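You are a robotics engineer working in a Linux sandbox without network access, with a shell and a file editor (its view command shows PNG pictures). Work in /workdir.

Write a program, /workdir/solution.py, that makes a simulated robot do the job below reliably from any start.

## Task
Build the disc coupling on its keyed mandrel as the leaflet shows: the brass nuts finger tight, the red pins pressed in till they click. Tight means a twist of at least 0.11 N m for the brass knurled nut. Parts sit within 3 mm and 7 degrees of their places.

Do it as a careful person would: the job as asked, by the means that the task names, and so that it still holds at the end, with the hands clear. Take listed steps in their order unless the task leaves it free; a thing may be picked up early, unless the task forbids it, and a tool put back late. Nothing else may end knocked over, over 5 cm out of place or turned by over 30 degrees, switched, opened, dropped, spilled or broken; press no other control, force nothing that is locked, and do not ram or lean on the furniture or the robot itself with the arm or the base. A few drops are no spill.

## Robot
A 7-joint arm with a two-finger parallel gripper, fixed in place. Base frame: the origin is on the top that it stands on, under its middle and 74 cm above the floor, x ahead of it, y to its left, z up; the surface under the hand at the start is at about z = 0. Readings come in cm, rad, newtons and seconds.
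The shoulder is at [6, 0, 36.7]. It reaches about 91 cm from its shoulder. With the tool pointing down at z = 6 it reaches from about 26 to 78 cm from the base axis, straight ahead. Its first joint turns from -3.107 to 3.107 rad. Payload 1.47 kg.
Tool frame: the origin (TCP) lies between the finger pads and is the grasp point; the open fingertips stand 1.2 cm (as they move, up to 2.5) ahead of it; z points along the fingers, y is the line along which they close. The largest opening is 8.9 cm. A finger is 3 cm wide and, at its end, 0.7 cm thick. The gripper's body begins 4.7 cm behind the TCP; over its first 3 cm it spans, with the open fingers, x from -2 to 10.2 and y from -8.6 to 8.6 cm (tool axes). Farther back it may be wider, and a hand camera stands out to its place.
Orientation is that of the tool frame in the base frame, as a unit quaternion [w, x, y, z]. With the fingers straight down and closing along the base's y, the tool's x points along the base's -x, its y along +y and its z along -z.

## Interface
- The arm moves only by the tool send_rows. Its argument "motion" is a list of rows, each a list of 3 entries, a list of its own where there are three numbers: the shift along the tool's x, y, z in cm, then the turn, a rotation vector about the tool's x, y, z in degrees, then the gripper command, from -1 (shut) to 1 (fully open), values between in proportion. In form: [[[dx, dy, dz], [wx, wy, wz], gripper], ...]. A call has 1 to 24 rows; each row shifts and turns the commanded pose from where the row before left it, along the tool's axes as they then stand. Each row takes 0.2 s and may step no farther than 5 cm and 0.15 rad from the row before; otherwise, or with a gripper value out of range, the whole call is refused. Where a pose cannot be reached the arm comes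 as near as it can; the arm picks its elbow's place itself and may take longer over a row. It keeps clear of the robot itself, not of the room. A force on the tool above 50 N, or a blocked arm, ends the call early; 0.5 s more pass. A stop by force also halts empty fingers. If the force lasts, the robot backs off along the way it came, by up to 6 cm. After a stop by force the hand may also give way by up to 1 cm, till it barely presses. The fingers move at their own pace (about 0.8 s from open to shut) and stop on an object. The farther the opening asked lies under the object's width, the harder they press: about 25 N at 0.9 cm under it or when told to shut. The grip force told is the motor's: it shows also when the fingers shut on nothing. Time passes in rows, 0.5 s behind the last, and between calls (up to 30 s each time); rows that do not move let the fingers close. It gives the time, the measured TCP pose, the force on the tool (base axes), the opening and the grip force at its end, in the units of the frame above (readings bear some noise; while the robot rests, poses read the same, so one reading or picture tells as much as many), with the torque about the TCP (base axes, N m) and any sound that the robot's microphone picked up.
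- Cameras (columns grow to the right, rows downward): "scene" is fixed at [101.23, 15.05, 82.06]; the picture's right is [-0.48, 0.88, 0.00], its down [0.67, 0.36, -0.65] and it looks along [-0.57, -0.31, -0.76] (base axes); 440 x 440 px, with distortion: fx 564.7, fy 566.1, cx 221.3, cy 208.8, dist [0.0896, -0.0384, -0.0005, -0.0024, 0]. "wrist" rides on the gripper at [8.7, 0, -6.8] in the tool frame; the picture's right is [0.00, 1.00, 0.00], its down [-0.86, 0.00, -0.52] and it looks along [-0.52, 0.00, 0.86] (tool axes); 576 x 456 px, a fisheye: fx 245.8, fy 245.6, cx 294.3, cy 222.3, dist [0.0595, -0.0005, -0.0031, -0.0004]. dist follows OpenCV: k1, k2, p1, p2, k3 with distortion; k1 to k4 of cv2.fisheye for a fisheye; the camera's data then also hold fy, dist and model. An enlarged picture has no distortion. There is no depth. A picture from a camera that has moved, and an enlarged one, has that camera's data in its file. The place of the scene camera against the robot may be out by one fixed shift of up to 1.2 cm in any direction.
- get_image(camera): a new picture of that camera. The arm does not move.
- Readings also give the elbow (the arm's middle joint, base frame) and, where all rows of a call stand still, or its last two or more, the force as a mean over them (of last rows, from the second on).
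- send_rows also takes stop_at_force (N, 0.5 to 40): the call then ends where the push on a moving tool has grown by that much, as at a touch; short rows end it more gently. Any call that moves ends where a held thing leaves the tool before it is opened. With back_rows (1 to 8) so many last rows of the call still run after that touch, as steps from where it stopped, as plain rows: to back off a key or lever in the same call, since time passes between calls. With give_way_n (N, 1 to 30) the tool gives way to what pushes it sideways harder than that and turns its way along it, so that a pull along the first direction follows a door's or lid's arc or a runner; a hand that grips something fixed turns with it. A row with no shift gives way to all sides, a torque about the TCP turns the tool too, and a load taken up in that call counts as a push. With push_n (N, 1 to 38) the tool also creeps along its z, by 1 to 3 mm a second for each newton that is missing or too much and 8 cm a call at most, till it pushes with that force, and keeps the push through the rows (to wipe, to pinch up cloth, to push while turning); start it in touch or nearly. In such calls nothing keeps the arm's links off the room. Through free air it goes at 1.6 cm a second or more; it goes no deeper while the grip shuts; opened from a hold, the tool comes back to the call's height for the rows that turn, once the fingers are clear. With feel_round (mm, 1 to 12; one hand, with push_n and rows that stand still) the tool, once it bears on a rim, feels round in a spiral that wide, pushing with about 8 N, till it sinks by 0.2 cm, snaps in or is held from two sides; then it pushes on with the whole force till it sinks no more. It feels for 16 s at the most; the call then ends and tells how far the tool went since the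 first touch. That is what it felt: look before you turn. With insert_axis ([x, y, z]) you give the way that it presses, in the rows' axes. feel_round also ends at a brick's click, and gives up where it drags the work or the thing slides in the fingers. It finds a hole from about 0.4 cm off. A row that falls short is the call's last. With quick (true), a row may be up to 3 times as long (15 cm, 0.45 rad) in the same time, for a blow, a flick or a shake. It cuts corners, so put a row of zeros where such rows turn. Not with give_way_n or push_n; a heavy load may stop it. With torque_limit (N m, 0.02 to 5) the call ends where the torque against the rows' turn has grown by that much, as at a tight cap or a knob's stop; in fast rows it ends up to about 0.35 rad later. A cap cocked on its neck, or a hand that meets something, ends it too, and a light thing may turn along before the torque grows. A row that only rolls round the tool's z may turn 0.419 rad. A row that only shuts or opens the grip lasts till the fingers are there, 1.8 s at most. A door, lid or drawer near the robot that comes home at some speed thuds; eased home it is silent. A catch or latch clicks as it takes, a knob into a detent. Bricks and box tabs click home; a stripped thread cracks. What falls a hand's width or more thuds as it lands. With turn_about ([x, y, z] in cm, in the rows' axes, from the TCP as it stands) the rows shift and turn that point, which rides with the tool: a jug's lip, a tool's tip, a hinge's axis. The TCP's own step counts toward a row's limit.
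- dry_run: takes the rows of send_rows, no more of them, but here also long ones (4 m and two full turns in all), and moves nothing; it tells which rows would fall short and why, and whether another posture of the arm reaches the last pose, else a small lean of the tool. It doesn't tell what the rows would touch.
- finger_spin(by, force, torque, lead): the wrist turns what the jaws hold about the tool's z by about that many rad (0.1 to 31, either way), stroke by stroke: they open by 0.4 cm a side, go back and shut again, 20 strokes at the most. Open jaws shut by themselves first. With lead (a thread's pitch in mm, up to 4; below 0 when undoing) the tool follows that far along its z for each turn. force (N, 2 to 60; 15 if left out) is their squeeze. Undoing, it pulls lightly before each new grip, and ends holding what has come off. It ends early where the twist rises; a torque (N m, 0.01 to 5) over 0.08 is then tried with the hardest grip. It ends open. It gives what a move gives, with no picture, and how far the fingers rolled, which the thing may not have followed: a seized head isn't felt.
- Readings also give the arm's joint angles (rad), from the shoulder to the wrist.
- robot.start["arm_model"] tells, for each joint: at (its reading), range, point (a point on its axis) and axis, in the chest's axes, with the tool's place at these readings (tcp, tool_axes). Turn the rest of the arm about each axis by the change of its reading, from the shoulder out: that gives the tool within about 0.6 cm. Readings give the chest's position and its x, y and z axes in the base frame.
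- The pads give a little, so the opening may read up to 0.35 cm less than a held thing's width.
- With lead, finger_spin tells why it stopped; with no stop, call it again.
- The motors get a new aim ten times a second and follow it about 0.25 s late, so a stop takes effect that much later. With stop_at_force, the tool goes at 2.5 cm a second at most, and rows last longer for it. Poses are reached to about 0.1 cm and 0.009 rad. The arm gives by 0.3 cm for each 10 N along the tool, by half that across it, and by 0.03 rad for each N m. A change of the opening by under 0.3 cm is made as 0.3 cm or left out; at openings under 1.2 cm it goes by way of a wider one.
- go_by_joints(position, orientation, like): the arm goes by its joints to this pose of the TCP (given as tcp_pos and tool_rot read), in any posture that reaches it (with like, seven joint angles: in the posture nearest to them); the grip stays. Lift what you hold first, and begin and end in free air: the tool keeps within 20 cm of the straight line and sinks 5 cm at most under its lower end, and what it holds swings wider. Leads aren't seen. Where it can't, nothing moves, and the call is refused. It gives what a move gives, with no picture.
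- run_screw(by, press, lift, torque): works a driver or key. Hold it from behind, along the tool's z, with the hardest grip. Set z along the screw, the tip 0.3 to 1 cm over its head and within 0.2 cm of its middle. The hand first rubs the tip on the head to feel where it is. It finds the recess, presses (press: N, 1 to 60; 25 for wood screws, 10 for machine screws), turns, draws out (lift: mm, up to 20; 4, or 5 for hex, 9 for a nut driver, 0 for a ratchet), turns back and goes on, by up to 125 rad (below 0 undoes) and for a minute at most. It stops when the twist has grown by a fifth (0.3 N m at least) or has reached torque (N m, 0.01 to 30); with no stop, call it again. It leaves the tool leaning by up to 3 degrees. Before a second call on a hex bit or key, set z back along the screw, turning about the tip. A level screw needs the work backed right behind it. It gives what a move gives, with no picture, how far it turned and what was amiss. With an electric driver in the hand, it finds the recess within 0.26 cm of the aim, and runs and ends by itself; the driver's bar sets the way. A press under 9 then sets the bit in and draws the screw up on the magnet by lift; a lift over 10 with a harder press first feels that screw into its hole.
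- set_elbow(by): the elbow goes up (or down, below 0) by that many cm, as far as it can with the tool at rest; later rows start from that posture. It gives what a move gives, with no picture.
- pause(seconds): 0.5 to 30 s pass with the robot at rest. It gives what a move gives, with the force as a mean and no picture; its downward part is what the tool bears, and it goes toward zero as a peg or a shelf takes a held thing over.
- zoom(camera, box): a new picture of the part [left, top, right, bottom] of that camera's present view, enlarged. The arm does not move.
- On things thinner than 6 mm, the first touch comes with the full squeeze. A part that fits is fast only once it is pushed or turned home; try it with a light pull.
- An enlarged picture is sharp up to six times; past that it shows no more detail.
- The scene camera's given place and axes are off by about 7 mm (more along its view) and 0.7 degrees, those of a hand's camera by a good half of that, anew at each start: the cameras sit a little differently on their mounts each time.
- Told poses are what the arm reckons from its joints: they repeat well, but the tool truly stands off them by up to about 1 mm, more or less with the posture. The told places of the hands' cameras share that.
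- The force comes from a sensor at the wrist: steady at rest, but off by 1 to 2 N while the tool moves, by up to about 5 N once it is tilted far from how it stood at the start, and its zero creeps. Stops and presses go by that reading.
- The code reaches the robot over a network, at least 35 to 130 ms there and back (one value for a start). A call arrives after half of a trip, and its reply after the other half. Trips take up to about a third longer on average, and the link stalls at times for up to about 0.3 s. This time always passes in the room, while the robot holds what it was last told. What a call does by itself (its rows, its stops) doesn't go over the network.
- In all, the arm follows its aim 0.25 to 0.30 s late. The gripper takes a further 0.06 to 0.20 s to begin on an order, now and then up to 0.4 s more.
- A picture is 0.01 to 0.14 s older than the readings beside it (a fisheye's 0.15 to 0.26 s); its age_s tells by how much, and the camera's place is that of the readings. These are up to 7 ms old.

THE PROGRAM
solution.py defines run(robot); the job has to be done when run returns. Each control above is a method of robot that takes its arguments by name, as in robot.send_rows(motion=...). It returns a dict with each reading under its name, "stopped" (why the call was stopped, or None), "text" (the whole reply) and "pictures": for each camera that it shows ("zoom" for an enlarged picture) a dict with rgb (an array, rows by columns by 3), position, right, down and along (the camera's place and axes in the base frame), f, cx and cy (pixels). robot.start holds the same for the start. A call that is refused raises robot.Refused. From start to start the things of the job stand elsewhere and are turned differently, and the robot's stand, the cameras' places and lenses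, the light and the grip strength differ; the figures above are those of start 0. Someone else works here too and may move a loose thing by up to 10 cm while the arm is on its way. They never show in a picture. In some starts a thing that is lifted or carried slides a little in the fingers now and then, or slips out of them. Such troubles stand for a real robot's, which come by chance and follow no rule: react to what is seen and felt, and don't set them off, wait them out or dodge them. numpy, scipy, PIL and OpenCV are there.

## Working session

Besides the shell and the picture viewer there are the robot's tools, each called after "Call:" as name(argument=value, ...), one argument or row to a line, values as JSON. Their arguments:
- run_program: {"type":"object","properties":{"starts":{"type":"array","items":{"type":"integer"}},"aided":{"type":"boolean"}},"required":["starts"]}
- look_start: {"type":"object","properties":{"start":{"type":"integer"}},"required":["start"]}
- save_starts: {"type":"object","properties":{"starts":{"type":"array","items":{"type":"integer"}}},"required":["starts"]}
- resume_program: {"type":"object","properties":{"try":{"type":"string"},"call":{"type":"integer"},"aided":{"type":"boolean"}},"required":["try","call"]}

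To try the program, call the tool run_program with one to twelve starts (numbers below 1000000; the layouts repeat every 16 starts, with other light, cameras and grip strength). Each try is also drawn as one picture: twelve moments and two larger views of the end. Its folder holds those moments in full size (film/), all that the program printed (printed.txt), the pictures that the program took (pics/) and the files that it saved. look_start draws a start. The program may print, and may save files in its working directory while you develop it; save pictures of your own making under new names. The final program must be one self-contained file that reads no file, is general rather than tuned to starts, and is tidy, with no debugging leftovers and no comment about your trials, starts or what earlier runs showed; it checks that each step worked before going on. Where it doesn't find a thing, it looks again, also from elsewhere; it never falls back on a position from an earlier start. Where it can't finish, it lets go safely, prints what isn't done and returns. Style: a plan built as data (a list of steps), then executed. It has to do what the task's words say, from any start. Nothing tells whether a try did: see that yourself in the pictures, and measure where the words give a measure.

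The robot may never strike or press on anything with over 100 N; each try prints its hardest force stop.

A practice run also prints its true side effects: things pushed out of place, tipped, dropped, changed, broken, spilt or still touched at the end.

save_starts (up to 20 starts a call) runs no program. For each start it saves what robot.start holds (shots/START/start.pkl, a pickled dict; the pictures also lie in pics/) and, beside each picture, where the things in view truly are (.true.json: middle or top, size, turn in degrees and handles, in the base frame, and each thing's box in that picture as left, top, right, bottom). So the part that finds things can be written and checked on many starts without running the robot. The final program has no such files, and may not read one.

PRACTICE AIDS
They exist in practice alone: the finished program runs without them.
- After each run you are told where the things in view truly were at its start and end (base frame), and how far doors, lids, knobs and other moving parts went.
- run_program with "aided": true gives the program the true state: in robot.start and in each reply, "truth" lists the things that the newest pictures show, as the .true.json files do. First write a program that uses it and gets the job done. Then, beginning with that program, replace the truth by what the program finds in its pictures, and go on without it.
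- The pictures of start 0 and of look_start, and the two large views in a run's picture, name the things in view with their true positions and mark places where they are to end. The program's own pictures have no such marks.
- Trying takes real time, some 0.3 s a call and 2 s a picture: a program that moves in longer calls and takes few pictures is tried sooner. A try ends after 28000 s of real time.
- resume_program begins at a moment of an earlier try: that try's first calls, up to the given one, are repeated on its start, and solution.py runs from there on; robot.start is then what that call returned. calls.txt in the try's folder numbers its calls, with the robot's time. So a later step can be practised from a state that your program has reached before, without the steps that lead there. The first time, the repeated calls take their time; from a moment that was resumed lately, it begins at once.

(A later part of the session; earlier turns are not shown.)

```bash
cd /workdir; ls; ls src dev runs; wc -l src/*.py; cat src/a_geometry.py src/b_shapes.py
```

```text
dev
mont.py
pics
runs
shots
solution.py
src
start0
dev:
core.py
k1.py
k2.py
kin0.py
lib0.py
m1.py
m2.py
meas.py
t1.py
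t2.py

runs:
002_start1
003_start4
004_start4
005_start4
006_start4

src:
a_geometry.py
b_shapes.py
c_vision.py
d_arm.py
e_bench.py
   87 src/a_geometry.py
  232 src/b_shapes.py
  255 src/c_vision.py
  160 src/d_arm.py
   63 src/e_bench.py
  797 total
"""Builds the disc coupling on its keyed mandrel.

The hand camera surveys the bench and is calibrated on the mandrel's plate.  Each part is
then located by fitting its known outline to enlarged pictures: on the bench, in the
fingers, and again once it is in place.  Lengths are in cm, angles in rad, and a pose is a
4 x 4 matrix.
"""
from collections import namedtuple
from itertools import product

import cv2
import numpy as np
from scipy.spatial.transform import Rotation

DEG = np.pi / 180
THIRD = 2 * np.pi / 3
UP = np.array([0.0, 0.0, 1.0])


class Setback(Exception):
    """An action did not work out; the step may be tried again."""


# ---------------------------------------------------------------- geometry

def frame(position=(0, 0, 0), rotation=np.eye(3)):
    pose = np.eye(4)
    pose[:3, :3], pose[:3, 3] = rotation, position
    return pose


def shift(x=0.0, y=0.0, z=0.0):
    return frame((x, y, z))


def turn(x=0.0, y=0.0, z=0.0):
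    return frame(rotation=Rotation.from_rotvec([x, y, z]).as_matrix())


def twist(step):
    """The pose for three shifts followed by a rotation vector."""
    return frame(step[:3], Rotation.from_rotvec(step[3:]).as_matrix())


def untwist(pose):
    return np.concatenate([pose[:3, 3], Rotation.from_matrix(pose[:3, :3]).as_rotvec()])


def inverse(pose):
    return frame(-pose[:3, 3] @ pose[:3, :3], pose[:3, :3].T)


def apply(pose, points):
    return np.asarray(points, float) @ pose[:3, :3].T + pose[:3, 3]


def raised(pose, height):
    return shift(z=height) @ pose


def yaw_of(pose):
    return np.arctan2(pose[1, 0], pose[0, 0])


def wrap(angle, period=2 * np.pi):
    return (angle + period / 2) % period - period / 2


def polar(radius, angle):
    return radius * np.cos(angle), radius * np.sin(angle)


def gap(first, second):
    """Horizontal distance between two poses."""
    return float(np.hypot(*(first[:2, 3] - second[:2, 3])))


def lean_between(first, second):
    """Angle between the z axes of two poses."""
    return float(np.arccos(np.clip(first[:3, 2] @ second[:3, 2], -1, 1)))


def hand_down(heading, tilt=0.0):
    """Fingers down with the camera towards `heading`; a positive tilt lifts the camera."""
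    return turn(z=heading) @ turn(x=np.pi) @ turn(y=tilt)


# ---------------------------------------------------------------- shapes of things

BOLT_CIRCLE = 3.8
PLATE_TOP, MANDREL_TOP = 1.0, 7.4
HUB_HEIGHT, FLANGE, STUD_TOP = 2.8, 0.9, 4.9
BUSH_HEIGHT, NUT_HEIGHT, RING_THICKNESS, RING_HEIGHT = 1.0, 1.6, 0.3, 1.3
PIN_SHANK, PIN_LENGTH = 2.0, 3.2
KEY_SIDE = [k * THIRD for k in range(3)]
STUD_SIDE = [np.pi + k * THIRD for k in range(3)]


def disc(radius, cx=0.0, cy=0.0):
    return lambda x, y: np.hypot(x - cx, y - cy) - radius


def slab(x0, x1, y0, y1):
    return lambda x, y: np.maximum(np.maximum(x0 - x, x - x1), np.maximum(y0 - y, y - y1))


def arm_half_width(x):
    return 1.0 + 0.124 * (BOLT_CIRCLE - x)


def spider(first_arm):
    """Signed distance to a hub's three-armed flange."""
    def distance(x, y):
        radius = np.hypot(x, y)
        along, across = polar(radius, wrap(np.arctan2(y, x) - first_arm, THIRD))
        arm = np.where(along < BOLT_CIRCLE, abs(across) - arm_half_width(along),
                       np.hypot(along - BOLT_CIRCLE, across) - 0.98)
        return np.minimum(arm, radius - 1.9)
    return distance


def ring_radius(angle):
    return np.interp(abs(wrap(angle, np.pi / 3)) / DEG, [0, 3, 6, 9, 12, 15, 18, 21, 24, 30],
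                     [4.7, 4.67, 4.57, 4.42, 4.23, 4.1, 4.01, 3.93, 3.89, 3.88])


def ring_blank(x, y):
    radius = np.hypot(x, y)
    return np.maximum(radius - ring_radius(np.arctan2(y, x)), 2.4 - radius)


def curve(points):
    """Edge samples (point and tangent) midway between successive points."""
    points = np.asarray(points, float)
    steps = np.diff(points, axis=0)
    return np.hstack([points[:-1] + steps / 2, steps / np.linalg.norm(steps, axis=1)[:, None]])


def line(start, end, count):
    return curve(np.linspace(start, end, count + 1))


def arc(radius, z, count, centre=(0, 0), start=0.0, end=2 * np.pi):
    angle = start + (end - start) * (np.arange(count) + 0.5) / count
    x, y = polar(radius, angle)
    return np.column_stack([x + centre[0], y + centre[1], np.full(count, z),
                            -np.sin(angle), np.cos(angle), np.zeros(count)])


def moved(pose, edges):
    return np.hstack([apply(pose, edges[:, :3]), edges[:, 3:] @ pose[:3, :3].T])


def spider_edges(arms, z):
    one = np.vstack([arc(0.98, z, 12, (BOLT_CIRCLE, 0), -1.35, 1.35)]
                    + [line((1.7, side * arm_half_width(1.7), z), (BOLT_CIRCLE, side, z), 9)
                       for side in (-1, 1)])
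    return np.vstack([moved(turn(z=angle), one) for angle in arms])


class Shape:
    """Upright prisms (outline, bottom, top) with the edges that pictures show of them.

    `rims` are fixed edges; `barrels` (x, y, radius, bottom, top) are cylinders whose
    outline depends on where the camera is.
    """

    def __init__(self, solids, rims=(), barrels=(), extent=5.3):
        self.solids, self.barrels, self.extent = solids, barrels, extent
        self.rims = np.vstack(rims) if len(rims) else np.zeros((0, 6))
        self._skin = None

    def edges(self, eye):
        found = [self.rims]
        for x, y, radius, bottom, top in self.barrels:
            towards = np.arctan2(eye[1] - y, eye[0] - x)
            spread = np.arccos(min(1.0, radius / max(np.hypot(eye[0] - x, eye[1] - y), 1e-6)))
            for side in (-1, 1):
                dx, dy = polar(radius, towards + side * spread)
                found.append(line((x + dx, y + dy, bottom), (x + dx, y + dy, top),
                                  int(np.clip(7 * (top - bottom), 4, 14))))
        return np.vstack(found)

    def hides(self, points, eye, margin):
        """Which points the shape, grown by `margin`, hides from the eye (all in its frame)."""
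        rays = eye - points
        rise = np.where(abs(rays[:, 2]) < 1e-6, 1e-6, rays[:, 2])
        hidden = np.zeros(len(points), bool)
        for outline, bottom, top in self.solids:
            ends = np.array([bottom - margin - points[:, 2], top + margin - points[:, 2]]) / rise
            near, far = np.clip(np.sort(ends, axis=0), 0, 1)
            along = near[:, None] + (far - near)[:, None] * np.linspace(0, 1, 24) ** 1.6
            distance = outline(points[:, :1] + along * rays[:, :1],
                               points[:, 1:2] + along * rays[:, 1:2])
            hidden |= (far > near) & (distance.min(axis=1) < margin)
        return hidden

    @property
    def skin(self):
        """Points that cover the surface."""
        if self._skin is None:
            x, y = np.meshgrid(*[np.arange(-self.extent, self.extent, 0.14)] * 2)
            points = []
            for outline, bottom, top in self.solids:
                distance = outline(x, y)
                for z in np.linspace(bottom, top, int((top - bottom) / 0.14) + 2):
                    keep = (distance < 0) & ((distance > -0.15) | (z in (bottom, top)))
                    points.append(np.column_stack([x[keep], y[keep], np.full(keep.sum(), z)]))
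            self._skin = np.vstack(points)
        return self._skin


def make_mandrel():
    corners = [(4.8, -5.2), (4.8, 5.2), (-4.8, 5.2), (-4.8, -5.2)]
    bolts = list(product((-3.7, 3.7), (-4.1, 4.1)))
    sides = [line((*corners[k - 1], PLATE_TOP), (*corners[k], PLATE_TOP), 30)[1:-1]
             for k in range(4)]
    return Shape(
        [(slab(-4.8, 4.8, -5.2, 5.2), 0, PLATE_TOP), (disc(1.0), PLATE_TOP, MANDREL_TOP - 0.27),
         (disc(0.8), PLATE_TOP, MANDREL_TOP), (slab(0, 1.3, -0.3, 0.3), PLATE_TOP, MANDREL_TOP - 0.3)]
        + [(disc(0.62, *bolt), PLATE_TOP, PLATE_TOP + 0.7) for bolt in bolts],
        sides + [arc(0.88, PLATE_TOP + 0.13, 20, bolt) for bolt in bolts]
        + [arc(0.8, MANDREL_TOP, 32), arc(1.0, MANDREL_TOP - 0.27, 32)])


def make_studded_hub():
    studs = [polar(BOLT_CIRCLE, angle) for angle in STUD_SIDE]
    return Shape(
        [(disc(1.9), 0, HUB_HEIGHT), (spider(np.pi), HUB_HEIGHT - FLANGE, HUB_HEIGHT)]
        + [(disc(0.3, *stud), HUB_HEIGHT, STUD_TOP - 0.1) for stud in studs],
        [spider_edges(STUD_SIDE, HUB_HEIGHT), arc(1.03, HUB_HEIGHT, 30, start=0.45, end=5.83)]
        + [arc(1.91, HUB_HEIGHT, 4, start=a - 0.25, end=a + 0.25) for a in KEY_SIDE]
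        + [arc(0.205, STUD_TOP, 10, stud) for stud in studs],
        [(*stud, 0.3, HUB_HEIGHT + 0.3, STUD_TOP - 0.2) for stud in studs])


def make_drilled_hub():
    return Shape(
        [(disc(1.9), 0, HUB_HEIGHT), (spider(0), 0, FLANGE)],
        [spider_edges(KEY_SIDE, FLANGE), arc(1.03, HUB_HEIGHT, 30, start=0.45, end=5.83),
         arc(1.89, HUB_HEIGHT, 48)]
        + [arc(0.33, FLANGE, 14, polar(BOLT_CIRCLE, angle)) for angle in KEY_SIDE],
        [(0, 0, 1.9, FLANGE + 0.3, HUB_HEIGHT - 0.1)])


def make_ring():
    bushes = [polar(BOLT_CIRCLE, angle) for angle in KEY_SIDE]
    angle = np.linspace(0, 2 * np.pi, 121)
    outline = curve(np.column_stack([*polar(ring_radius(angle), angle), np.zeros(121)]))
    return Shape(
        [(ring_blank, 0, RING_THICKNESS)]
        + [(disc(0.7, *bush), 0, RING_HEIGHT) for bush in bushes],
        [moved(shift(z=z), edges) for z in (0, RING_THICKNESS)
         for edges in (outline, arc(2.4, 0, 44))]
        + [arc(0.335, RING_THICKNESS, 14, polar(BOLT_CIRCLE, a)) for a in STUD_SIDE]
        + [arc(0.685, RING_HEIGHT, 24, bush) for bush in bushes]
        + [arc(0.33, RING_HEIGHT - 0.07, 12, bush) for bush in bushes])


def make_sleeve(radius, height, bore):
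    return Shape([(disc(radius), 0, height)],
                 [arc(radius - 0.015, height, 40), arc(bore, height - 0.06, 20),
                  arc(radius - 0.015, 0, 28), arc(bore, 0.06, 20)],
                 [(0, 0, radius, 0.1, height - 0.1)], extent=0.9)


def make_pin():
    """The tip is at the origin and the head is up."""
    return Shape([(disc(0.3), 0.35, PIN_SHANK), (disc(0.7), PIN_SHANK, PIN_LENGTH - 0.1),
                  (disc(0.6), PIN_SHANK, PIN_LENGTH), (disc(0.17), 0, 0.35)],
                 [arc(0.7, PIN_SHANK, 40), arc(0.7, PIN_LENGTH - 0.1, 28),
                  arc(0.6, PIN_LENGTH, 28), arc(0.17, 0, 12)],
                 [(0, 0, 0.3, 0.4, PIN_SHANK - 0.05),
                  (0, 0, 0.7, PIN_SHANK + 0.05, PIN_LENGTH - 0.15)], extent=0.8)


SHAPES = {"mandrel": make_mandrel(), "studded hub": make_studded_hub(),
          "drilled hub": make_drilled_hub(), "flex ring": make_ring(),
          "spacer bush": make_sleeve(0.7, BUSH_HEIGHT, 0.33),
          "brass nut": make_sleeve(0.785, NUT_HEIGHT, 0.31), "red pin": make_pin()}

MAX_OPENING, FINGER_HALF_WIDTH = 8.9, 1.52


def tip_depth(opening):
    """How far the fingertips stand ahead of the TCP."""
    return float(np.interp(opening, [0, 1.5, 2.2, 3, 4, 5.5, 6.8, 7.5, 8.9],
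                           [2.4, 2.48, 2.5, 2.47, 2.4, 2.16, 1.89, 1.71, 1.2]))


def hand_boxes(opening):
    """Boxes (x0, x1, y0, y1, z0, z1) in the tool frame: eight of the fingers, then the rest."""
    tip, half = tip_depth(opening), opening / 2
    finger = [(FINGER_HALF_WIDTH, 0, 0.7, 4, 0), (1.05, 0.7, 1.35, 4, 0.9),
              (1.45, 0.3, 2.2, 6.5, 3.7), (1.0, 2.2, min(5.3, 8.7 - half), 9, 5.4)]
    boxes = [(-wide, wide, *sorted((side * (half + inner), side * (half + outer))),
              tip - back, tip - front)
             for wide, inner, outer, back, front in finger for side in (-1, 1)]
    return boxes + [(-2.3, 3.0, -5.1, 5.1, -9, -4.7), (-3.8, 3.8, -5, 5, -22, -9),
                    (-5.6, -3.2, -1.8, 1.8, -12, -8.3), (7.6, 11, -1.6, 1.6, -10, -6.6),
                    (3.8, 7.6, -0.6, 0.6, -12.5, -9)]


def hand_shape(opening):
    return Shape([(slab(*box[:4]), *box[4:]) for box in hand_boxes(opening)[:9]])


def hand_points(opening):
    """Points on the surface of the fingers, and on that of the rest of the hand."""
    clouds = []
    for index, box in enumerate(hand_boxes(opening)):
        spacing = 0.3 if index < 4 else 1.0
        axes = [np.linspace(low, high, int((high - low) / spacing) + 2)
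                for low, high in zip(box[::2], box[1::2])]
        points = np.stack(np.meshgrid(*axes), axis=-1).reshape(-1, 3)
        clouds.append(points[((points == box[::2]) | (points == box[1::2])).any(axis=1)])
    return np.vstack(clouds[:4]), np.vstack(clouds[4:])
```

```bash
cd /workdir; cat src/c_vision.py
```

```text
# ---------------------------------------------------------------- pictures

Body = namedtuple("Body", "shape pose")
Fit = namedtuple("Fit", "pose quality")


def sample(image, pixels):
    """The image's values at an array of (column, row) places."""
    flat = np.asarray(pixels, np.float32).reshape(-1, 2)
    padded = np.zeros((-(-len(flat) // 512) * 512 or 512, 2), np.float32)
    padded[:len(flat)] = flat
    values = cv2.remap(image, padded.reshape(-1, 512, 2), None, cv2.INTER_LINEAR,
                       borderMode=cv2.BORDER_REPLICATE)
    return values.reshape(len(padded), -1)[:len(flat)].reshape(pixels.shape[:-1] + image.shape[2:])


def chroma(rgb):
    """Red against green and blue against green, whatever the brightness."""
    return (rgb[..., ::2] - rgb[..., 1:2]) / (rgb.sum(axis=-1, keepdims=True) + 0.06)


def edge_features(rgb):
    return np.dstack([(rgb.mean(axis=2) + 0.02) ** 0.6, 1.2 * chroma(rgb)]).astype(np.float32)


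def edge_field(features, floor):
    """Edge strength (0 to 1) times the cosine and sine of twice the gradient's angle."""
    dx, dy = (cv2.Sobel(features, cv2.CV_32F, *order, scale=1 / 8) for order in ((1, 0), (0, 1)))
    xx, yy, xy = (dx * dx).sum(axis=2), (dy * dy).sum(axis=2), (dx * dy).sum(axis=2)
    return np.dstack([xx - yy, 2 * xy]) / (xx + yy + floor ** 2)[..., None]


class Mount:
    """By how much a camera truly stands off its told pose."""

    def __init__(self):
        self.error = np.eye(4)


class Shot:
    """A picture with its camera and, for the hand camera, the hand that shows in it."""

    def __init__(self, picture, mount, hand=None):
        self.lens = {key: value for key, value in picture.items() if key != "rgb"}
        self.rgb = np.asarray(picture["rgb"], np.float32) / 255
        axes = np.column_stack([picture["right"], picture["down"], picture["along"]])
        self.told = frame(picture["position"], Rotation.from_matrix(axes).as_matrix())
        self.mount, self.hand = mount, hand
        self.smooth = cv2.GaussianBlur(self.rgb, (0, 0), 0.8)
        self.features = edge_features(self.smooth)

    @property
    def pose(self):
        return self.told @ self.mount.error

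    @property
    def eye(self):
        return self.pose[:3, 3]

    def project(self, points, camera=None):
        local = apply(inverse(self.pose if camera is None else camera), points)
        lens, flat, depth = self.lens, local[..., :2], local[..., 2:]
        if lens.get("model") == "fisheye":
            radius = np.linalg.norm(flat, axis=-1, keepdims=True) + 1e-9
            angle = np.minimum(np.arctan2(radius, depth), 1.5)
            flat = flat * angle * np.polyval([*lens["dist"][::-1], 1], angle ** 2) / radius
        else:
            flat = flat / np.maximum(depth, 1e-3)
            if lens.get("model") == "radial":
                square = np.minimum((flat ** 2).sum(axis=-1, keepdims=True), 1.0)
                flat = flat * (1 + square * (lens["dist"][0] + square * lens["dist"][1]))
        return flat * [lens["f"], lens.get("fy", lens["f"])] + [lens["cx"], lens["cy"]]

    def contains(self, pixels, border=3):
        height, width = self.rgb.shape[:2]
        inside = ((pixels > border) & (pixels < [width - 1 - border, height - 1 - border]))
        inside = inside.all(axis=-1)
        if self.lens.get("model") == "fisheye":
            centre = [self.lens["cx"], self.lens["cy"]]
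            inside &= np.linalg.norm(pixels - centre, axis=-1) < 1.05 * self.lens["f"]
        return inside

    def scale(self, point):
        """Pixels per cm at a point."""
        local = apply(inverse(self.pose), point)
        fisheye = self.lens.get("model") == "fisheye"
        return self.lens["f"] / max(np.linalg.norm(local) if fisheye else local[2], 1.0)

    def sees(self, points, others=()):
        seen = self.contains(self.project(points))
        for shape, pose in [*others, *([self.hand] if self.hand else [])]:
            back = inverse(pose)
            seen &= ~shape.hides(apply(back, points), apply(back, self.eye), 0.03)
        return seen

    def visible_edges(self, body, others=()):
        """The body's edge samples, in its own frame, that nothing hides."""
        eye = apply(inverse(body.pose), self.eye)
        edges = body.shape.edges(eye)
        edges = edges[~body.shape.hides(edges[:, :3], eye, -0.03)]
        return edges[self.sees(apply(body.pose, edges[:, :3]), others)]

    def outline(self, edges):
        """Where edge samples fall in the picture, and their normals there."""
        pixels = self.project(edges[..., :3])
        along = self.project(edges[..., :3] + 0.01 * edges[..., 3:]) - pixels
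        along /= np.linalg.norm(along, axis=-1, keepdims=True) + 1e-12
        return pixels, along[..., ::-1] * [1, -1]

    def nearest_edges(self, pixels, normals, reach):
        """Offset along each normal to the most likely edge, and that edge's contrast."""
        steps = np.arange(-reach - 2, reach + 3)
        places = pixels[:, None] + steps[:, None] * normals[:, None]
        beside = (normals[:, ::-1] * [1, -1])[:, None]
        profile = sum(sample(self.features, places + k * beside) for k in (-1.5, 0, 1.5)) / 3
        slope = np.linalg.norm(profile[:, 2:] - profile[:, :-2], axis=-1)
        before, middle, after = slope[:, :-2], slope[:, 1:-1], slope[:, 2:]
        peaks = (middle >= before) & (middle >= after)
        merit = peaks * np.sqrt(middle) * np.exp(-1.4 * (steps[2:-2] / reach) ** 2)
        best = np.arange(len(pixels)), merit.argmax(axis=1)
        bend = np.minimum(before[best] - 2 * middle[best] + after[best], -1e-6)
        offset = steps[2:-2][best[1]] + np.clip(0.5 * (before[best] - after[best]) / bend, -1, 1)
        return offset, middle[best] * peaks[best]


Match = namedtuple("Match", "shot points targets normals weights scale")


def match_edges(body, shot, others, reach):
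    """Pairs the body's visible edge samples with edges up to `reach` cm from them."""
    edges = shot.visible_edges(body, others)
    scale = shot.scale(body.pose[:3, 3])
    pixels, normals = shot.outline(moved(body.pose, edges))
    offset, contrast = shot.nearest_edges(pixels, normals, max(3, int(reach * scale)))
    return Match(shot, edges[:, :3], pixels + offset[:, None] * normals, normals,
                 np.clip((contrast - 0.012) / 0.04, 0, 1), scale)


def misses(match, pose, camera=None):
    """How far, in pixels, the samples lie from their edges."""
    pixels = match.shot.project(apply(pose, match.points), camera)
    return ((pixels - match.targets) * match.normals).sum(axis=1)


def support(matches, pose):
    """The share of the edge samples that lie on a clear edge."""
    hits = np.concatenate([(abs(misses(m, pose)) < max(1.0, 0.03 * m.scale)) * m.weights
                           for m in matches])
    return float(hits.sum() / max(len(hits), 25))


def robust_step(residuals, weights, noise, value, spread):
    """Re-weighted least squares about `value`, whose prior is zero give or take `spread`."""
    base = residuals(value)
    slopes = np.column_stack([(residuals(value + step) - base) / 1e-4
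                              for step in 1e-4 * np.eye(len(value))])
    change = np.zeros(len(value))
    for _ in range(5):
        trust = weights / (1 + ((base + slopes @ change) / noise) ** 2) / (4 * noise) ** 2
        weighted = slopes.T * trust
        change = np.linalg.solve(weighted @ slopes + np.diag(spread ** -2.0),
                                 -weighted @ base - value / spread ** 2)
    return value + change


def refine(body, shots, spread, others=(), pivot=None, start=None, reach=0.2):
    """Fits a body's pose to pictures.

    The pose may differ from `body.pose` by about `spread`: shifts along and turns about the
    axes of the frame `pivot`.  The search begins at `start`.
    """
    pivot = frame(body.pose[:3, 3]) if pivot is None else pivot
    spread, rest = np.asarray(spread, float), inverse(pivot) @ body.pose

    def pose_at(value):
        return pivot @ twist(value) @ rest

    value = np.zeros(6) if start is None else untwist(inverse(pivot) @ start @ inverse(rest))
    for span in np.geomspace(reach, 0.05, 5):
        matches = [match_edges(Body(body.shape, pose_at(value)), s, others, span) for s in shots]
        noise = np.concatenate([np.full(len(m.points), max(0.5, span * m.scale / 5))
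                                for m in matches])
        value = robust_step(lambda v: np.concatenate([misses(m, pose_at(v)) for m in matches]),
                            np.concatenate([m.weights for m in matches]), noise, value, spread)
    return Fit(pose_at(value), support(matches, pose_at(value)))


def best_guesses(body, shot, pivot, ranges, others=(), count=3):
    """Tries a grid of poses about `pivot` and returns the best, unlike each other.

    `ranges` maps an axis (0 to 2 shifts, 3 to 5 turns) to its half range and step.
    """
    axes = [np.arange(-int(half / step + 0.5), int(half / step + 0.5) + 1) * step
            for half, step in (ranges.get(axis, (0, 1)) for axis in range(6))]
    steps = np.array([ranges.get(axis, (0, 1))[1] for axis in range(6)])
    edges = shot.visible_edges(body, others)
    if len(edges) < 10:
        return [body.pose]
    rest = inverse(pivot) @ body.pose
    edges = moved(rest, edges[::len(edges) // 160 + 1])
    blur = max(0.7, 0.5 * min(ranges[a][1] for a in ranges if a < 3) * shot.scale(pivot[:3, 3]))
    field = cv2.GaussianBlur(edge_field(shot.features, 0.012), (0, 0), blur)
    shifts = np.array(list(product(*axes[:3])))
    values, scores = [], []
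    for rotation in product(*axes[3:]):
        turned = moved(pivot @ turn(*rotation), edges)
        normals = shot.outline(turned)[1]
        wanted = np.column_stack([normals[:, 0] ** 2 - normals[:, 1] ** 2, 2 * normals.prod(1)])
        pixels = shot.project(turned[:, :3] + (shifts @ pivot[:3, :3].T)[:, None])
        scores.append((sample(field, pixels) * wanted).sum(axis=2).mean(axis=1))
        values.append(np.hstack([shifts, np.tile(rotation, (len(shifts), 1))]))
    values, scores, guesses = np.vstack(values), np.concatenate(scores), []
    for _ in range(count):
        value = values[scores.argmax()]
        guesses.append(pivot @ twist(value) @ rest)
        scores[(abs(values - value) / steps).max(axis=1) < 2.5] = -1
    return guesses


def locate(body, shots, ranges, spread, others=(), pivot=None):
    """A coarse search in the first picture, then the best fit to all of them."""
    pivot = frame(body.pose[:3, 3]) if pivot is None else pivot
    fits = [refine(body, shots, spread, others, pivot, guess, reach=0.14)
            for guess in best_guesses(body, shots[0], pivot, ranges, others)]
    return max(fits, key=lambda fit: fit.quality)


def calibrate(mount, plate, shots, reach):
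    """Fits the camera's mounting error and the plate's place together to several views."""
    shape, height = SHAPES["mandrel"], plate[2, 3]
    spread = np.array([0.4] * 3 + [0.01] * 3 + [5, 5, 0.01, 0.003, 0.003, 1])
    origin = shift(z=-height) @ plate
    value = np.concatenate([untwist(mount.error), np.zeros(6)])

    def residuals(v):
        return np.concatenate([misses(m, origin @ twist(v[6:]), m.shot.told @ twist(v[:6]))
                               for m in matches])

    for span in np.geomspace(reach, 0.05, 8):
        matches = [match_edges(Body(shape, plate), shot, (), span) for shot in shots]
        noise = np.concatenate([np.full(len(m.points), max(0.6, span * m.scale / 4))
                                for m in matches])
        value = robust_step(residuals, np.concatenate([m.weights for m in matches]), noise,
                            value, spread)
        mount.error, plate = twist(value[:6]), origin @ twist(value[6:])
    return Fit(plate, support(matches, plate))


def brightness(shots, points, others=()):
    """Median brightness of those of the points that the pictures show; None if too few."""
    values = np.concatenate([sample(shot.smooth, shot.project(points)).mean(axis=1)
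                             [shot.sees(points, others)] for shot in shots])
    return float(np.median(values)) if len(values) >= 3 else None
```

```bash
cd /workdir; cat src/d_arm.py src/e_bench.py
```

```text
# ---------------------------------------------------------------- the arm

class Kinematics:
    """The arm's model, for many postures at once."""

    def __init__(self, start):
        model, chest = start["arm_model"], np.array(start["chest position"])
        self.rest = np.array(model["at"])
        self.low, self.high = np.array(model["range"]).T + [[0.06], [-0.06]]
        self.points = np.array(model["point"]) + chest
        self.axes = np.array(model["axis"]) / np.linalg.norm(model["axis"], axis=1)[:, None]
        self.tool = frame(np.array(model["tcp"]) + chest,
                          Rotation.from_matrix(np.array(model["tool_axes"]).T).as_matrix())
        self.shoulder = self.points[1]

    def forward(self, joints):
        """Tool poses, and a point on and the direction of each joint's axis."""
        rotation, offset = np.tile(np.eye(3), (len(joints), 1, 1)), np.zeros((len(joints), 3))
        points, axes = [], []
        for point, axis, angle in zip(self.points, self.axes, (joints - self.rest).T):
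            points.append(rotation @ point + offset)
            axes.append(rotation @ axis)
            rotation = rotation @ Rotation.from_rotvec(angle[:, None] * axis).as_matrix()
            offset = points[-1] - rotation @ point
        poses = np.tile(np.eye(4), (len(joints), 1, 1))
        poses[:, :3, :3], poses[:, :3, 3] = rotation, offset
        return poses @ self.tool, np.stack(points, axis=1), np.stack(axes, axis=1)

    def descend(self, targets, joints, rounds=40):
        """Damped least squares from the given postures; also tells which arrived."""
        joints = np.clip(joints, self.low, self.high)
        for _ in range(rounds):
            poses, points, axes = self.forward(joints)
            turns = targets[:, :3, :3] @ poses[:, :3, :3].transpose(0, 2, 1)
            error = np.hstack([(targets[:, :3, 3] - poses[:, :3, 3]) / 30,
                               Rotation.from_matrix(turns).as_rotvec()])
            if abs(error).max() < 1e-4:
                break
            slopes = np.concatenate([np.cross(axes, poses[:, None, :3, 3] - points) / 30, axes], 2)
            ease = np.tile([1, 1, 0.3, 1, 0.7, 1, 1], (len(joints), 1))
            for _ in range(2):
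                eased = slopes * ease[..., None]
                normal = eased.transpose(0, 2, 1) @ eased + 4e-4 * np.eye(6)
                step = (eased @ np.linalg.solve(normal, error[..., None]))[..., 0] * ease
                ease = ease * ~(((joints <= self.low) & (step < 0))
                                | ((joints >= self.high) & (step > 0)))
            step /= np.maximum(1, abs(step).max(axis=1) / 0.4)[:, None]
            joints = np.clip(joints + step, self.low, self.high)
        return joints, np.linalg.norm(error, axis=1) < 2e-3

    def strain(self, joints):
        """How far a posture is from an easy one: elbow up, joints well within their ranges."""
        room = np.minimum(joints - self.low, self.high - joints)
        return (abs(joints[..., 2]) + 0.3 * abs(joints[..., 4])
                + 3 * np.clip(0.3 - room, 0, None).sum(axis=-1)
                + 3 * np.clip(0.8 - joints[..., 3], 0, None))

    def solve(self, targets):
        """The easiest posture for each pose, and its strain (infinite if out of reach)."""
        targets = np.asarray(targets)
        wrist = targets[:, :3, 3] - 22 * targets[:, :3, 2] - self.shoulder
        bearing = np.arctan2(wrist[:, 1], wrist[:, 0])
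        heading = np.arctan2(targets[:, 0, 1], -targets[:, 1, 1])
        seeds = np.tile([0, 0.3, 0, 2.1, 0, 0.7, 0], (3, len(targets), 1))
        seeds[..., 0] = bearing
        seeds[..., 6] = wrap(bearing - heading + np.array([[0], [0.9], [-0.9]]))
        joints, arrived = self.descend(np.tile(targets, (3, 1, 1)), seeds.reshape(-1, 7))
        strain = np.where(arrived, self.strain(joints), np.inf).reshape(3, -1)
        best = strain.argmin(axis=0), np.arange(len(targets))
        return joints.reshape(3, -1, 7)[best], strain[best]

    def follow(self, target, joints):
        """The posture near `joints` that reaches the pose, or None."""
        joints, arrived = self.descend(target[None], np.array([joints], float))
        return joints[0] if arrived[0] else None


class Arm:
    """The robot's controls, in terms of poses, with its latest readings."""

    def __init__(self, robot):
        self.robot, self.model = robot, Kinematics(robot.start)
        self.mount, self.grip, self.sounds = Mount(), 1.0, []
        self.note(robot.start)
        wide = Shot(robot.start["pictures"]["wrist"], self.mount)
        self.wide, self.camera = wide, inverse(self.pose) @ wide.told

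    def note(self, reply):
        w, x, y, z = reply["tool_rot"]
        self.pose = frame(reply["tcp_pos"], Rotation.from_quat([x, y, z, w]).as_matrix())
        self.joints, self.opening = np.array(reply["joint angles"]), reply["opening"]
        self.force = np.array(reply.get("mean force", reply["wrist_force"]))
        self.reply = reply
        return reply

    def command(self, name, **arguments):
        try:
            return self.note(getattr(self.robot, name)(**arguments))
        except self.robot.Refused as refusal:
            raise Setback(f"{name} was refused: {refusal}") from None

    def rows(self, start, target, step):
        """Rows along the straight line between two poses."""
        change = untwist(inverse(start) @ target)
        count = int(np.ceil(max(np.linalg.norm(change[:3]) / step,
                                np.linalg.norm(change[3:]) / 0.12, 1)))
        turns = Rotation.from_rotvec(np.arange(count)[:, None] * change[3:] / count)
        return [[offset.tolist(), (change[3:] / count / DEG).tolist(), self.grip]
                for offset in turns.inv().apply(change[:3] / count)]

    def still(self, count):
        return [[[0, 0, 0], [0, 0, 0], self.grip]] * count

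    def glide(self, target, step=2.0, **options):
        """Moves in a straight line; tells whether it got there without being stopped."""
        rows = self.rows(self.pose, target, step)
        for first in range(0, len(rows), 24):
            if self.command("send_rows", motion=rows[first:first + 24], **options)["stopped"]:
                return False
        return True

    def can_glide(self, target):
        rows = self.rows(self.pose, target, 5.0)
        return len(rows) <= 24 and not self.robot.dry_run(motion=rows).get("would fall short")

    def swing(self, target, joints):
        x, y, z, w = Rotation.from_matrix(target[:3, :3]).as_quat().tolist()
        reply = self.command("go_by_joints", position=target[:3, 3].tolist(),
                             orientation=[w, x, y, z], like=np.asarray(joints).tolist())
        if reply["stopped"]:
            raise Setback(f"the arm was stopped on its way: {reply['stopped']}")

    def jaws(self, opening):
        self.grip = float(np.clip(2 * opening / MAX_OPENING - 1, -1, 1))
        self.command("send_rows", motion=self.still(1))

    def settle(self):
        self.command("pause", seconds=0.5)

    def hand(self):
        return Body(hand_shape(self.opening), self.pose)

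    def picture(self):
        return Shot(self.robot.get_image(camera="wrist")["pictures"]["wrist"], self.mount,
                    self.hand())

    def close_up(self, points, margin=0.5):
        """An enlarged picture that takes in the points and `margin` cm round them."""
        camera = self.pose @ self.camera @ self.mount.error
        points = np.reshape(points, (-1, 3))
        pixels = self.wide.project(points, camera)
        border = margin * self.wide.lens["f"] / np.linalg.norm(points[0] - camera[:3, 3])
        half = np.clip(np.ptp(pixels, axis=0).max() / 2 + border, 46, 165)
        size = np.array(self.wide.rgb.shape[1::-1])
        centre = np.clip((pixels.min(axis=0) + pixels.max(axis=0)) / 2, half, size - half)
        box = [int(value) for value in (*(centre - half), *(centre + half))]
        return Shot(self.robot.zoom(camera="wrist", box=box)["pictures"]["zoom"], self.mount,
                    self.hand())


# ---------------------------------------------------------------- the bench

class Grid:
    """Square cells over a patch of the bench; arrays on it are indexed [y, x]."""

    def __init__(self, centre, half, cell):
        self.cell, self.size = cell, int(2 * half / cell)
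        self.corner = np.asarray(centre[:2], float) - half

    def points(self, z):
        x, y = np.meshgrid(*(self.corner[:, None] + self.cell * np.arange(self.size)))
        return np.dstack([x, y, np.full_like(x, z)])

    def place(self, row, column):
        return self.corner + self.cell * np.array([column, row])

    def index(self, points):
        cells = np.rint((points[..., :2] - self.corner) / self.cell).astype(int)
        cells = np.clip(cells, 0, self.size - 1)
        return cells[..., 1], cells[..., 0]

    def stencil(self, half):
        steps = self.cell * np.arange(-int(half / self.cell), int(half / self.cell) + 1)
        return np.meshgrid(steps, steps)

    def peaks(self, score, floor, apart, count):
        score, found = score.copy(), []
        while len(found) < count and score.max() > floor:
            row, column = np.unravel_index(score.argmax(), score.shape)
            found.append((row, column))
            cv2.circle(score, (int(column), int(row)), int(apart / self.cell), -1, -1)
        return found


def mean_over(image, stencil):
    return cv2.filter2D(image.astype(np.float32), -1, (stencil / stencil.sum()).astype(np.float32),
                        borderType=cv2.BORDER_CONSTANT)


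def plate_guesses(shots):
    """Likely poses of the mandrel's plate: blue rectangles of its size with green round them."""
    grid = Grid((10, 0), 85, 0.5)
    points, blue, green, views = grid.points(PLATE_TOP), 0, 0, 0
    for shot in shots:
        pixels = shot.project(points)
        rgb = sample(shot.smooth, pixels)
        seen = shot.contains(pixels) & (rgb.mean(axis=2) > 0.12)
        red_tint, blue_tint = np.moveaxis(chroma(rgb), 2, 0)
        blue = blue + seen * ((blue_tint > 0.03) & (red_tint < -0.05))
        green = green + seen * ((blue_tint < -0.02) & (red_tint < -0.03))
        views = views + seen
    blue, green = blue / np.maximum(views, 1), green / np.maximum(views, 1)
    x, y = grid.stencil(10)
    yaws, scores = np.arange(0, np.pi, 7.5 * DEG), []
    for yaw in yaws:
        distance = slab(-4.8, 4.8, -5.2, 5.2)(*polar(np.hypot(x, y), np.arctan2(y, x) - yaw))
        scores.append(mean_over(blue - green, distance < 0)
                      + mean_over(green - blue, (distance > 0) & (distance < 2)))
    scores = np.array(scores)
    return [shift(*grid.place(*cell)) @ turn(z=yaws[scores[:, cell[0], cell[1]].argmax()])
            for cell in grid.peaks(scores.max(axis=0), 0.7, 8, 3)]
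```

View /workdir/start0/pics/000_scene.png

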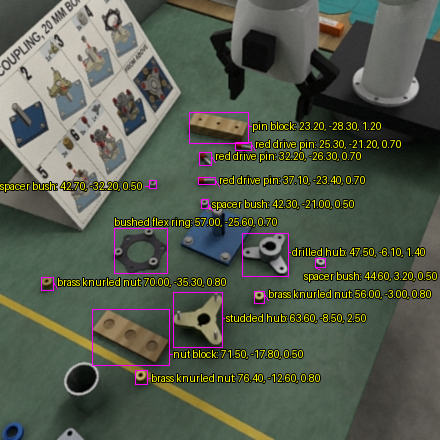

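View /workdir/start0/pics/000_wrist.png

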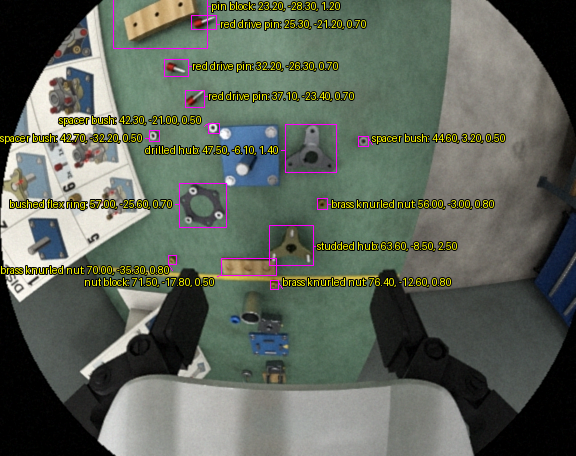

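```bash
cd /workdir; ls pics shots/0 shots/0/pics runs/005_start4 runs/006_start4; cat shots/0/pics/*wrist*.true.json | head -c 3000; echo; cat dev/k2.py | head -60
```

```text
pics:

runs/005_start4:
calls.txt
film
film.png
log.pkl
pics
printed.txt
solution.py

runs/006_start4:
calls.txt
film
film.png
log.pkl
pics
printed.txt
solution.py

shots/0:
pics
start.pkl

shots/0/pics:
000_scene.json
000_scene.png
000_scene.true.json
000_wrist.json
000_wrist.png
000_wrist.true.json
{"time_s": 0.0, "things": [{"name": "studded hub", "centre": [63.6, -8.5, 2.5], "size": [8.6, 7.7, 4.9], "yaw": 88.0, "tilt": 0, "foot_top_z": [0.0, 4.9], "box": [269, 225, 313, 265]}, {"name": "bushed flex ring", "centre": [57.0, -25.6, 0.7], "size": [8.4, 9.4, 1.3], "yaw": -80.0, "tilt": 0, "foot_top_z": [0.0, 1.3], "box": [179, 183, 226, 227]}, {"name": "drilled hub", "centre": [47.5, -6.1, 1.4], "size": [8.6, 7.7, 2.8], "yaw": 27.0, "tilt": 0, "foot_top_z": [0.0, 2.8], "box": [285, 124, 336, 172]}, {"name": "spacer bush", "centre": [42.7, -32.2, 0.5], "size": [1.4, 1.4, 1.0], "yaw": 118.0, "tilt": 0, "foot_top_z": [0.0, 1.0], "box": [149, 130, 159, 141]}, {"name": "spacer bush", "centre": [44.6, 3.2, 0.5], "size": [1.4, 1.4, 1.0], "yaw": -95.0, "tilt": 0, "foot_top_z": [0.0, 1.0], "box": [358, 136, 368, 146]}, {"name": "spacer bush", "centre": [42.3, -21.0, 0.5], "size": [1.4, 1.4, 1.0], "yaw": 80.0, "tilt": 0, "foot_top_z": [0.0, 1.0], "box": [208, 123, 219, 133]}, {"name": "brass knurled nut", "centre": [76.4, -12.6, 0.8], "size": [1.6, 1.6, 1.6], "yaw": -104.0, "tilt": 0, "foot_top_z": [0.0, 1.6], "box": [270, 280, 278, 289]}, {"name": "red drive pin", "centre": [32.2, -26.3, 0.7], "size": [1.4, 1.4, 3.2], "yaw": 155.0, "tilt": 90, "foot_top_z": [-0.1, 1.5], "box": [164, 59, 188, 76]}, {"name":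 "brass knurled nut", "centre": [70.0, -35.3, 0.8], "size": [1.6, 1.6, 1.6], "yaw": 101.0, "tilt": 0, "foot_top_z": [0.0, 1.6], "box": [168, 255, 176, 264]}, {"name": "red drive pin", "centre": [25.3, -21.2, 0.7], "size": [1.4, 1.4, 3.2], "yaw": 12.0, "tilt": 90, "foot_top_z": [-0.3, 1.7], "box": [191, 15, 216, 29]}, {"name": "brass knurled nut", "centre": [56.0, -3.0, 0.8], "size": [1.6, 1.6, 1.6], "yaw": -37.0, "tilt": 0, "foot_top_z": [0.0, 1.6], "box": [317, 198, 327, 209]}, {"name": "red drive pin", "centre": [37.1, -23.4, 0.7], "size": [1.4, 1.4, 3.2], "yaw": 121.0, "tilt": 90, "foot_top_z": [0.0, 1.4], "box": [185, 90, 204, 107]}, {"name": "nut block", "centre": [71.5, -17.8, 0.5], "size": [4.0, 11.6, 1.0], "yaw": -180.0, "tilt": 0, "foot_top_z": [0.0, 1.0], "box": [221, 258, 276, 275]}, {"name": "pin block", "centre": [23.2, -28.3, 1.2], "size": [4.0, 11.6, 2.4], "yaw": -170.0, "tilt": 0, "foot_top_z": [0.0, 2.4], "box": [113, -15, 207, 48]}]}
from core import *
import pickle,time
ims=[]
for s in range(16):
    st=pickle.load(open(f'../shots/{s}/start.pkl','rb'))
    sh=[Shot(st['pictures'][c],Mount()) for c in('scene','wrist')]
    t=time.time(); G=plate_guesses(sh); print(s,[(g[:2,3].round(1).tolist(),round(yaw_of(g)/DEG)) for g in G],[[g[:2,3].round(1).tolist() for g in plate_guesses([x])] for x in sh],round(time.time()-t,2))
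```

```bash
cd /workdir; cat mont.py; python3 mont.py pics/wr.png 4 0.7 $(for i in $(seq 0 15); do echo shots/$i/pics/000_wrist.png; done); python3 - <<'E'
import pickle,numpy as np
for s in range(16):
    st=pickle.load(open(f'/workdir/shots/{s}/start.pkl','rb'))
    print(s,st['tcp_pos'],np.round(st['tool_rot'],2),np.round(st['joint angles'],2),np.round(st['pictures']['scene']['position']))
print(st.keys())
E
```

```text
import sys
from PIL import Image
out=sys.argv[1]; n=int(sys.argv[2]); sc=float(sys.argv[3]); fs=sys.argv[4:]
ims=[Image.open(f).convert('RGB') for f in fs]
ims=[i.resize((int(i.width*sc),int(i.height*sc)),Image.LANCZOS) for i in ims]
w=max(i.width for i in ims);h=max(i.height for i in ims)
W=Image.new('RGB',(w*n,h*((len(ims)+n-1)//n)))
for k,i in enumerate(ims): W.paste(i,((k%n)*w,(k//n)*h))
W.save(out)
0 [45.61, -8.13, 32.7] [ 0. -0.  1. -0.] [-1.75 -0.94  1.18  2.2   0.85  1.47  2.24] [101.  15.  82.]
1 [15.47, -35.46, 31.79] [ 0. -0.  1.  0.] [-1.4  -0.34  0.09  2.4   0.03  1.07  1.8 ] [ 88. -38.  72.]
2 [45.04, -10.8, 32.27] [ 0. -0.  1.  0.] [-1.82 -0.93  1.19  2.2   0.85  1.46  2.17] [ 96. -56.  72.]
3 [51.12, 0.3, 37.59] [0. 0. 1. 0.] [ 1.6  -0.61 -1.29  1.96 -0.6   1.41 -2.66] [113. -46.  66.]
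4 [45.07, -10.55, 28.43] [ 0. -0.  1.  0.] [-1.82 -0.94  1.27  2.27  0.91  1.38  2.16] [122. -24.  67.]
5 [29.51, -20.09, 31.65] [0. 0. 1. 0.] [-0.82 -0.55  0.1   2.58  0.06  1.12  2.38] [ 89. -40.  88.]
6 [20.81, 38.89, 29.34] [0. 0. 1. 0.] [ 1.1  -0.14  0.11  2.29  0.02  0.99 -1.95] [52. 40. 99.]
7 [27.85, -25.51, 28.34] [0. 0. 1. 0.] [-0.97 -0.41  0.1   2.57  0.05  0.98  2.24] [108. -25.  66.]
8 [40.99, -30.61, 28.0] [0. 0. 1. 0.] [-0.63  0.04 -0.09  2.14  0.    0.97  2.42] [22. 79. 86.]
9 [35.97, -32.01, 30.57] [ 0. -0.  1.  0.] [-0.86 -0.08  0.04  2.19  0.    1.03  2.32] [150. -11.  88.]
10 [46.07, -5.08, 35.36] [ 0.  0.  1. -0.] [-1.65 -0.89  1.13  2.15  0.78  1.5   2.35] [106. -19.  83.]
11 [45.7, 7.41, 37.29] [0. 0. 1. 0.] [ 1.62 -0.75 -1.09  2.12 -0.66  1.46 -2.39] [20. 43. 71.]
12 [33.87, 14.69, 30.92] [0. 0. 1. 0.] [ 1.02 -0.59 -0.48  2.57 -0.29  1.12 -2.4 ] [60. 37. 93.]
13 [44.73, -18.21, 35.36] [ 0. -0.  1.  0.] [-1.02 -0.18  0.55  2.13  0.1   1.17  2.62] [ 99. -53.  67.]
14 [8.18, -36.52, 33.3] [0. 0. 1. 0.] [-1.6  -0.35  0.08  2.38  0.03  1.12  1.6 ] [ 99. -46.  77.]
15 [23.94, -27.76, 37.46] [0. 0. 1. 0.] [-1.1  -0.51  0.09  2.38  0.04  1.27  2.1 ] [  4. -50.  97.]
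dict_keys(['stopped', 'text', 'time_s', 'tcp_pos', 'tool_rot', 'wrist_force', 'wrist_torque', 'opening', 'grasp_force', 'joint angles', 'elbow', 'chest position', 'chest axes', 'pictures', 'arm_model'])
```

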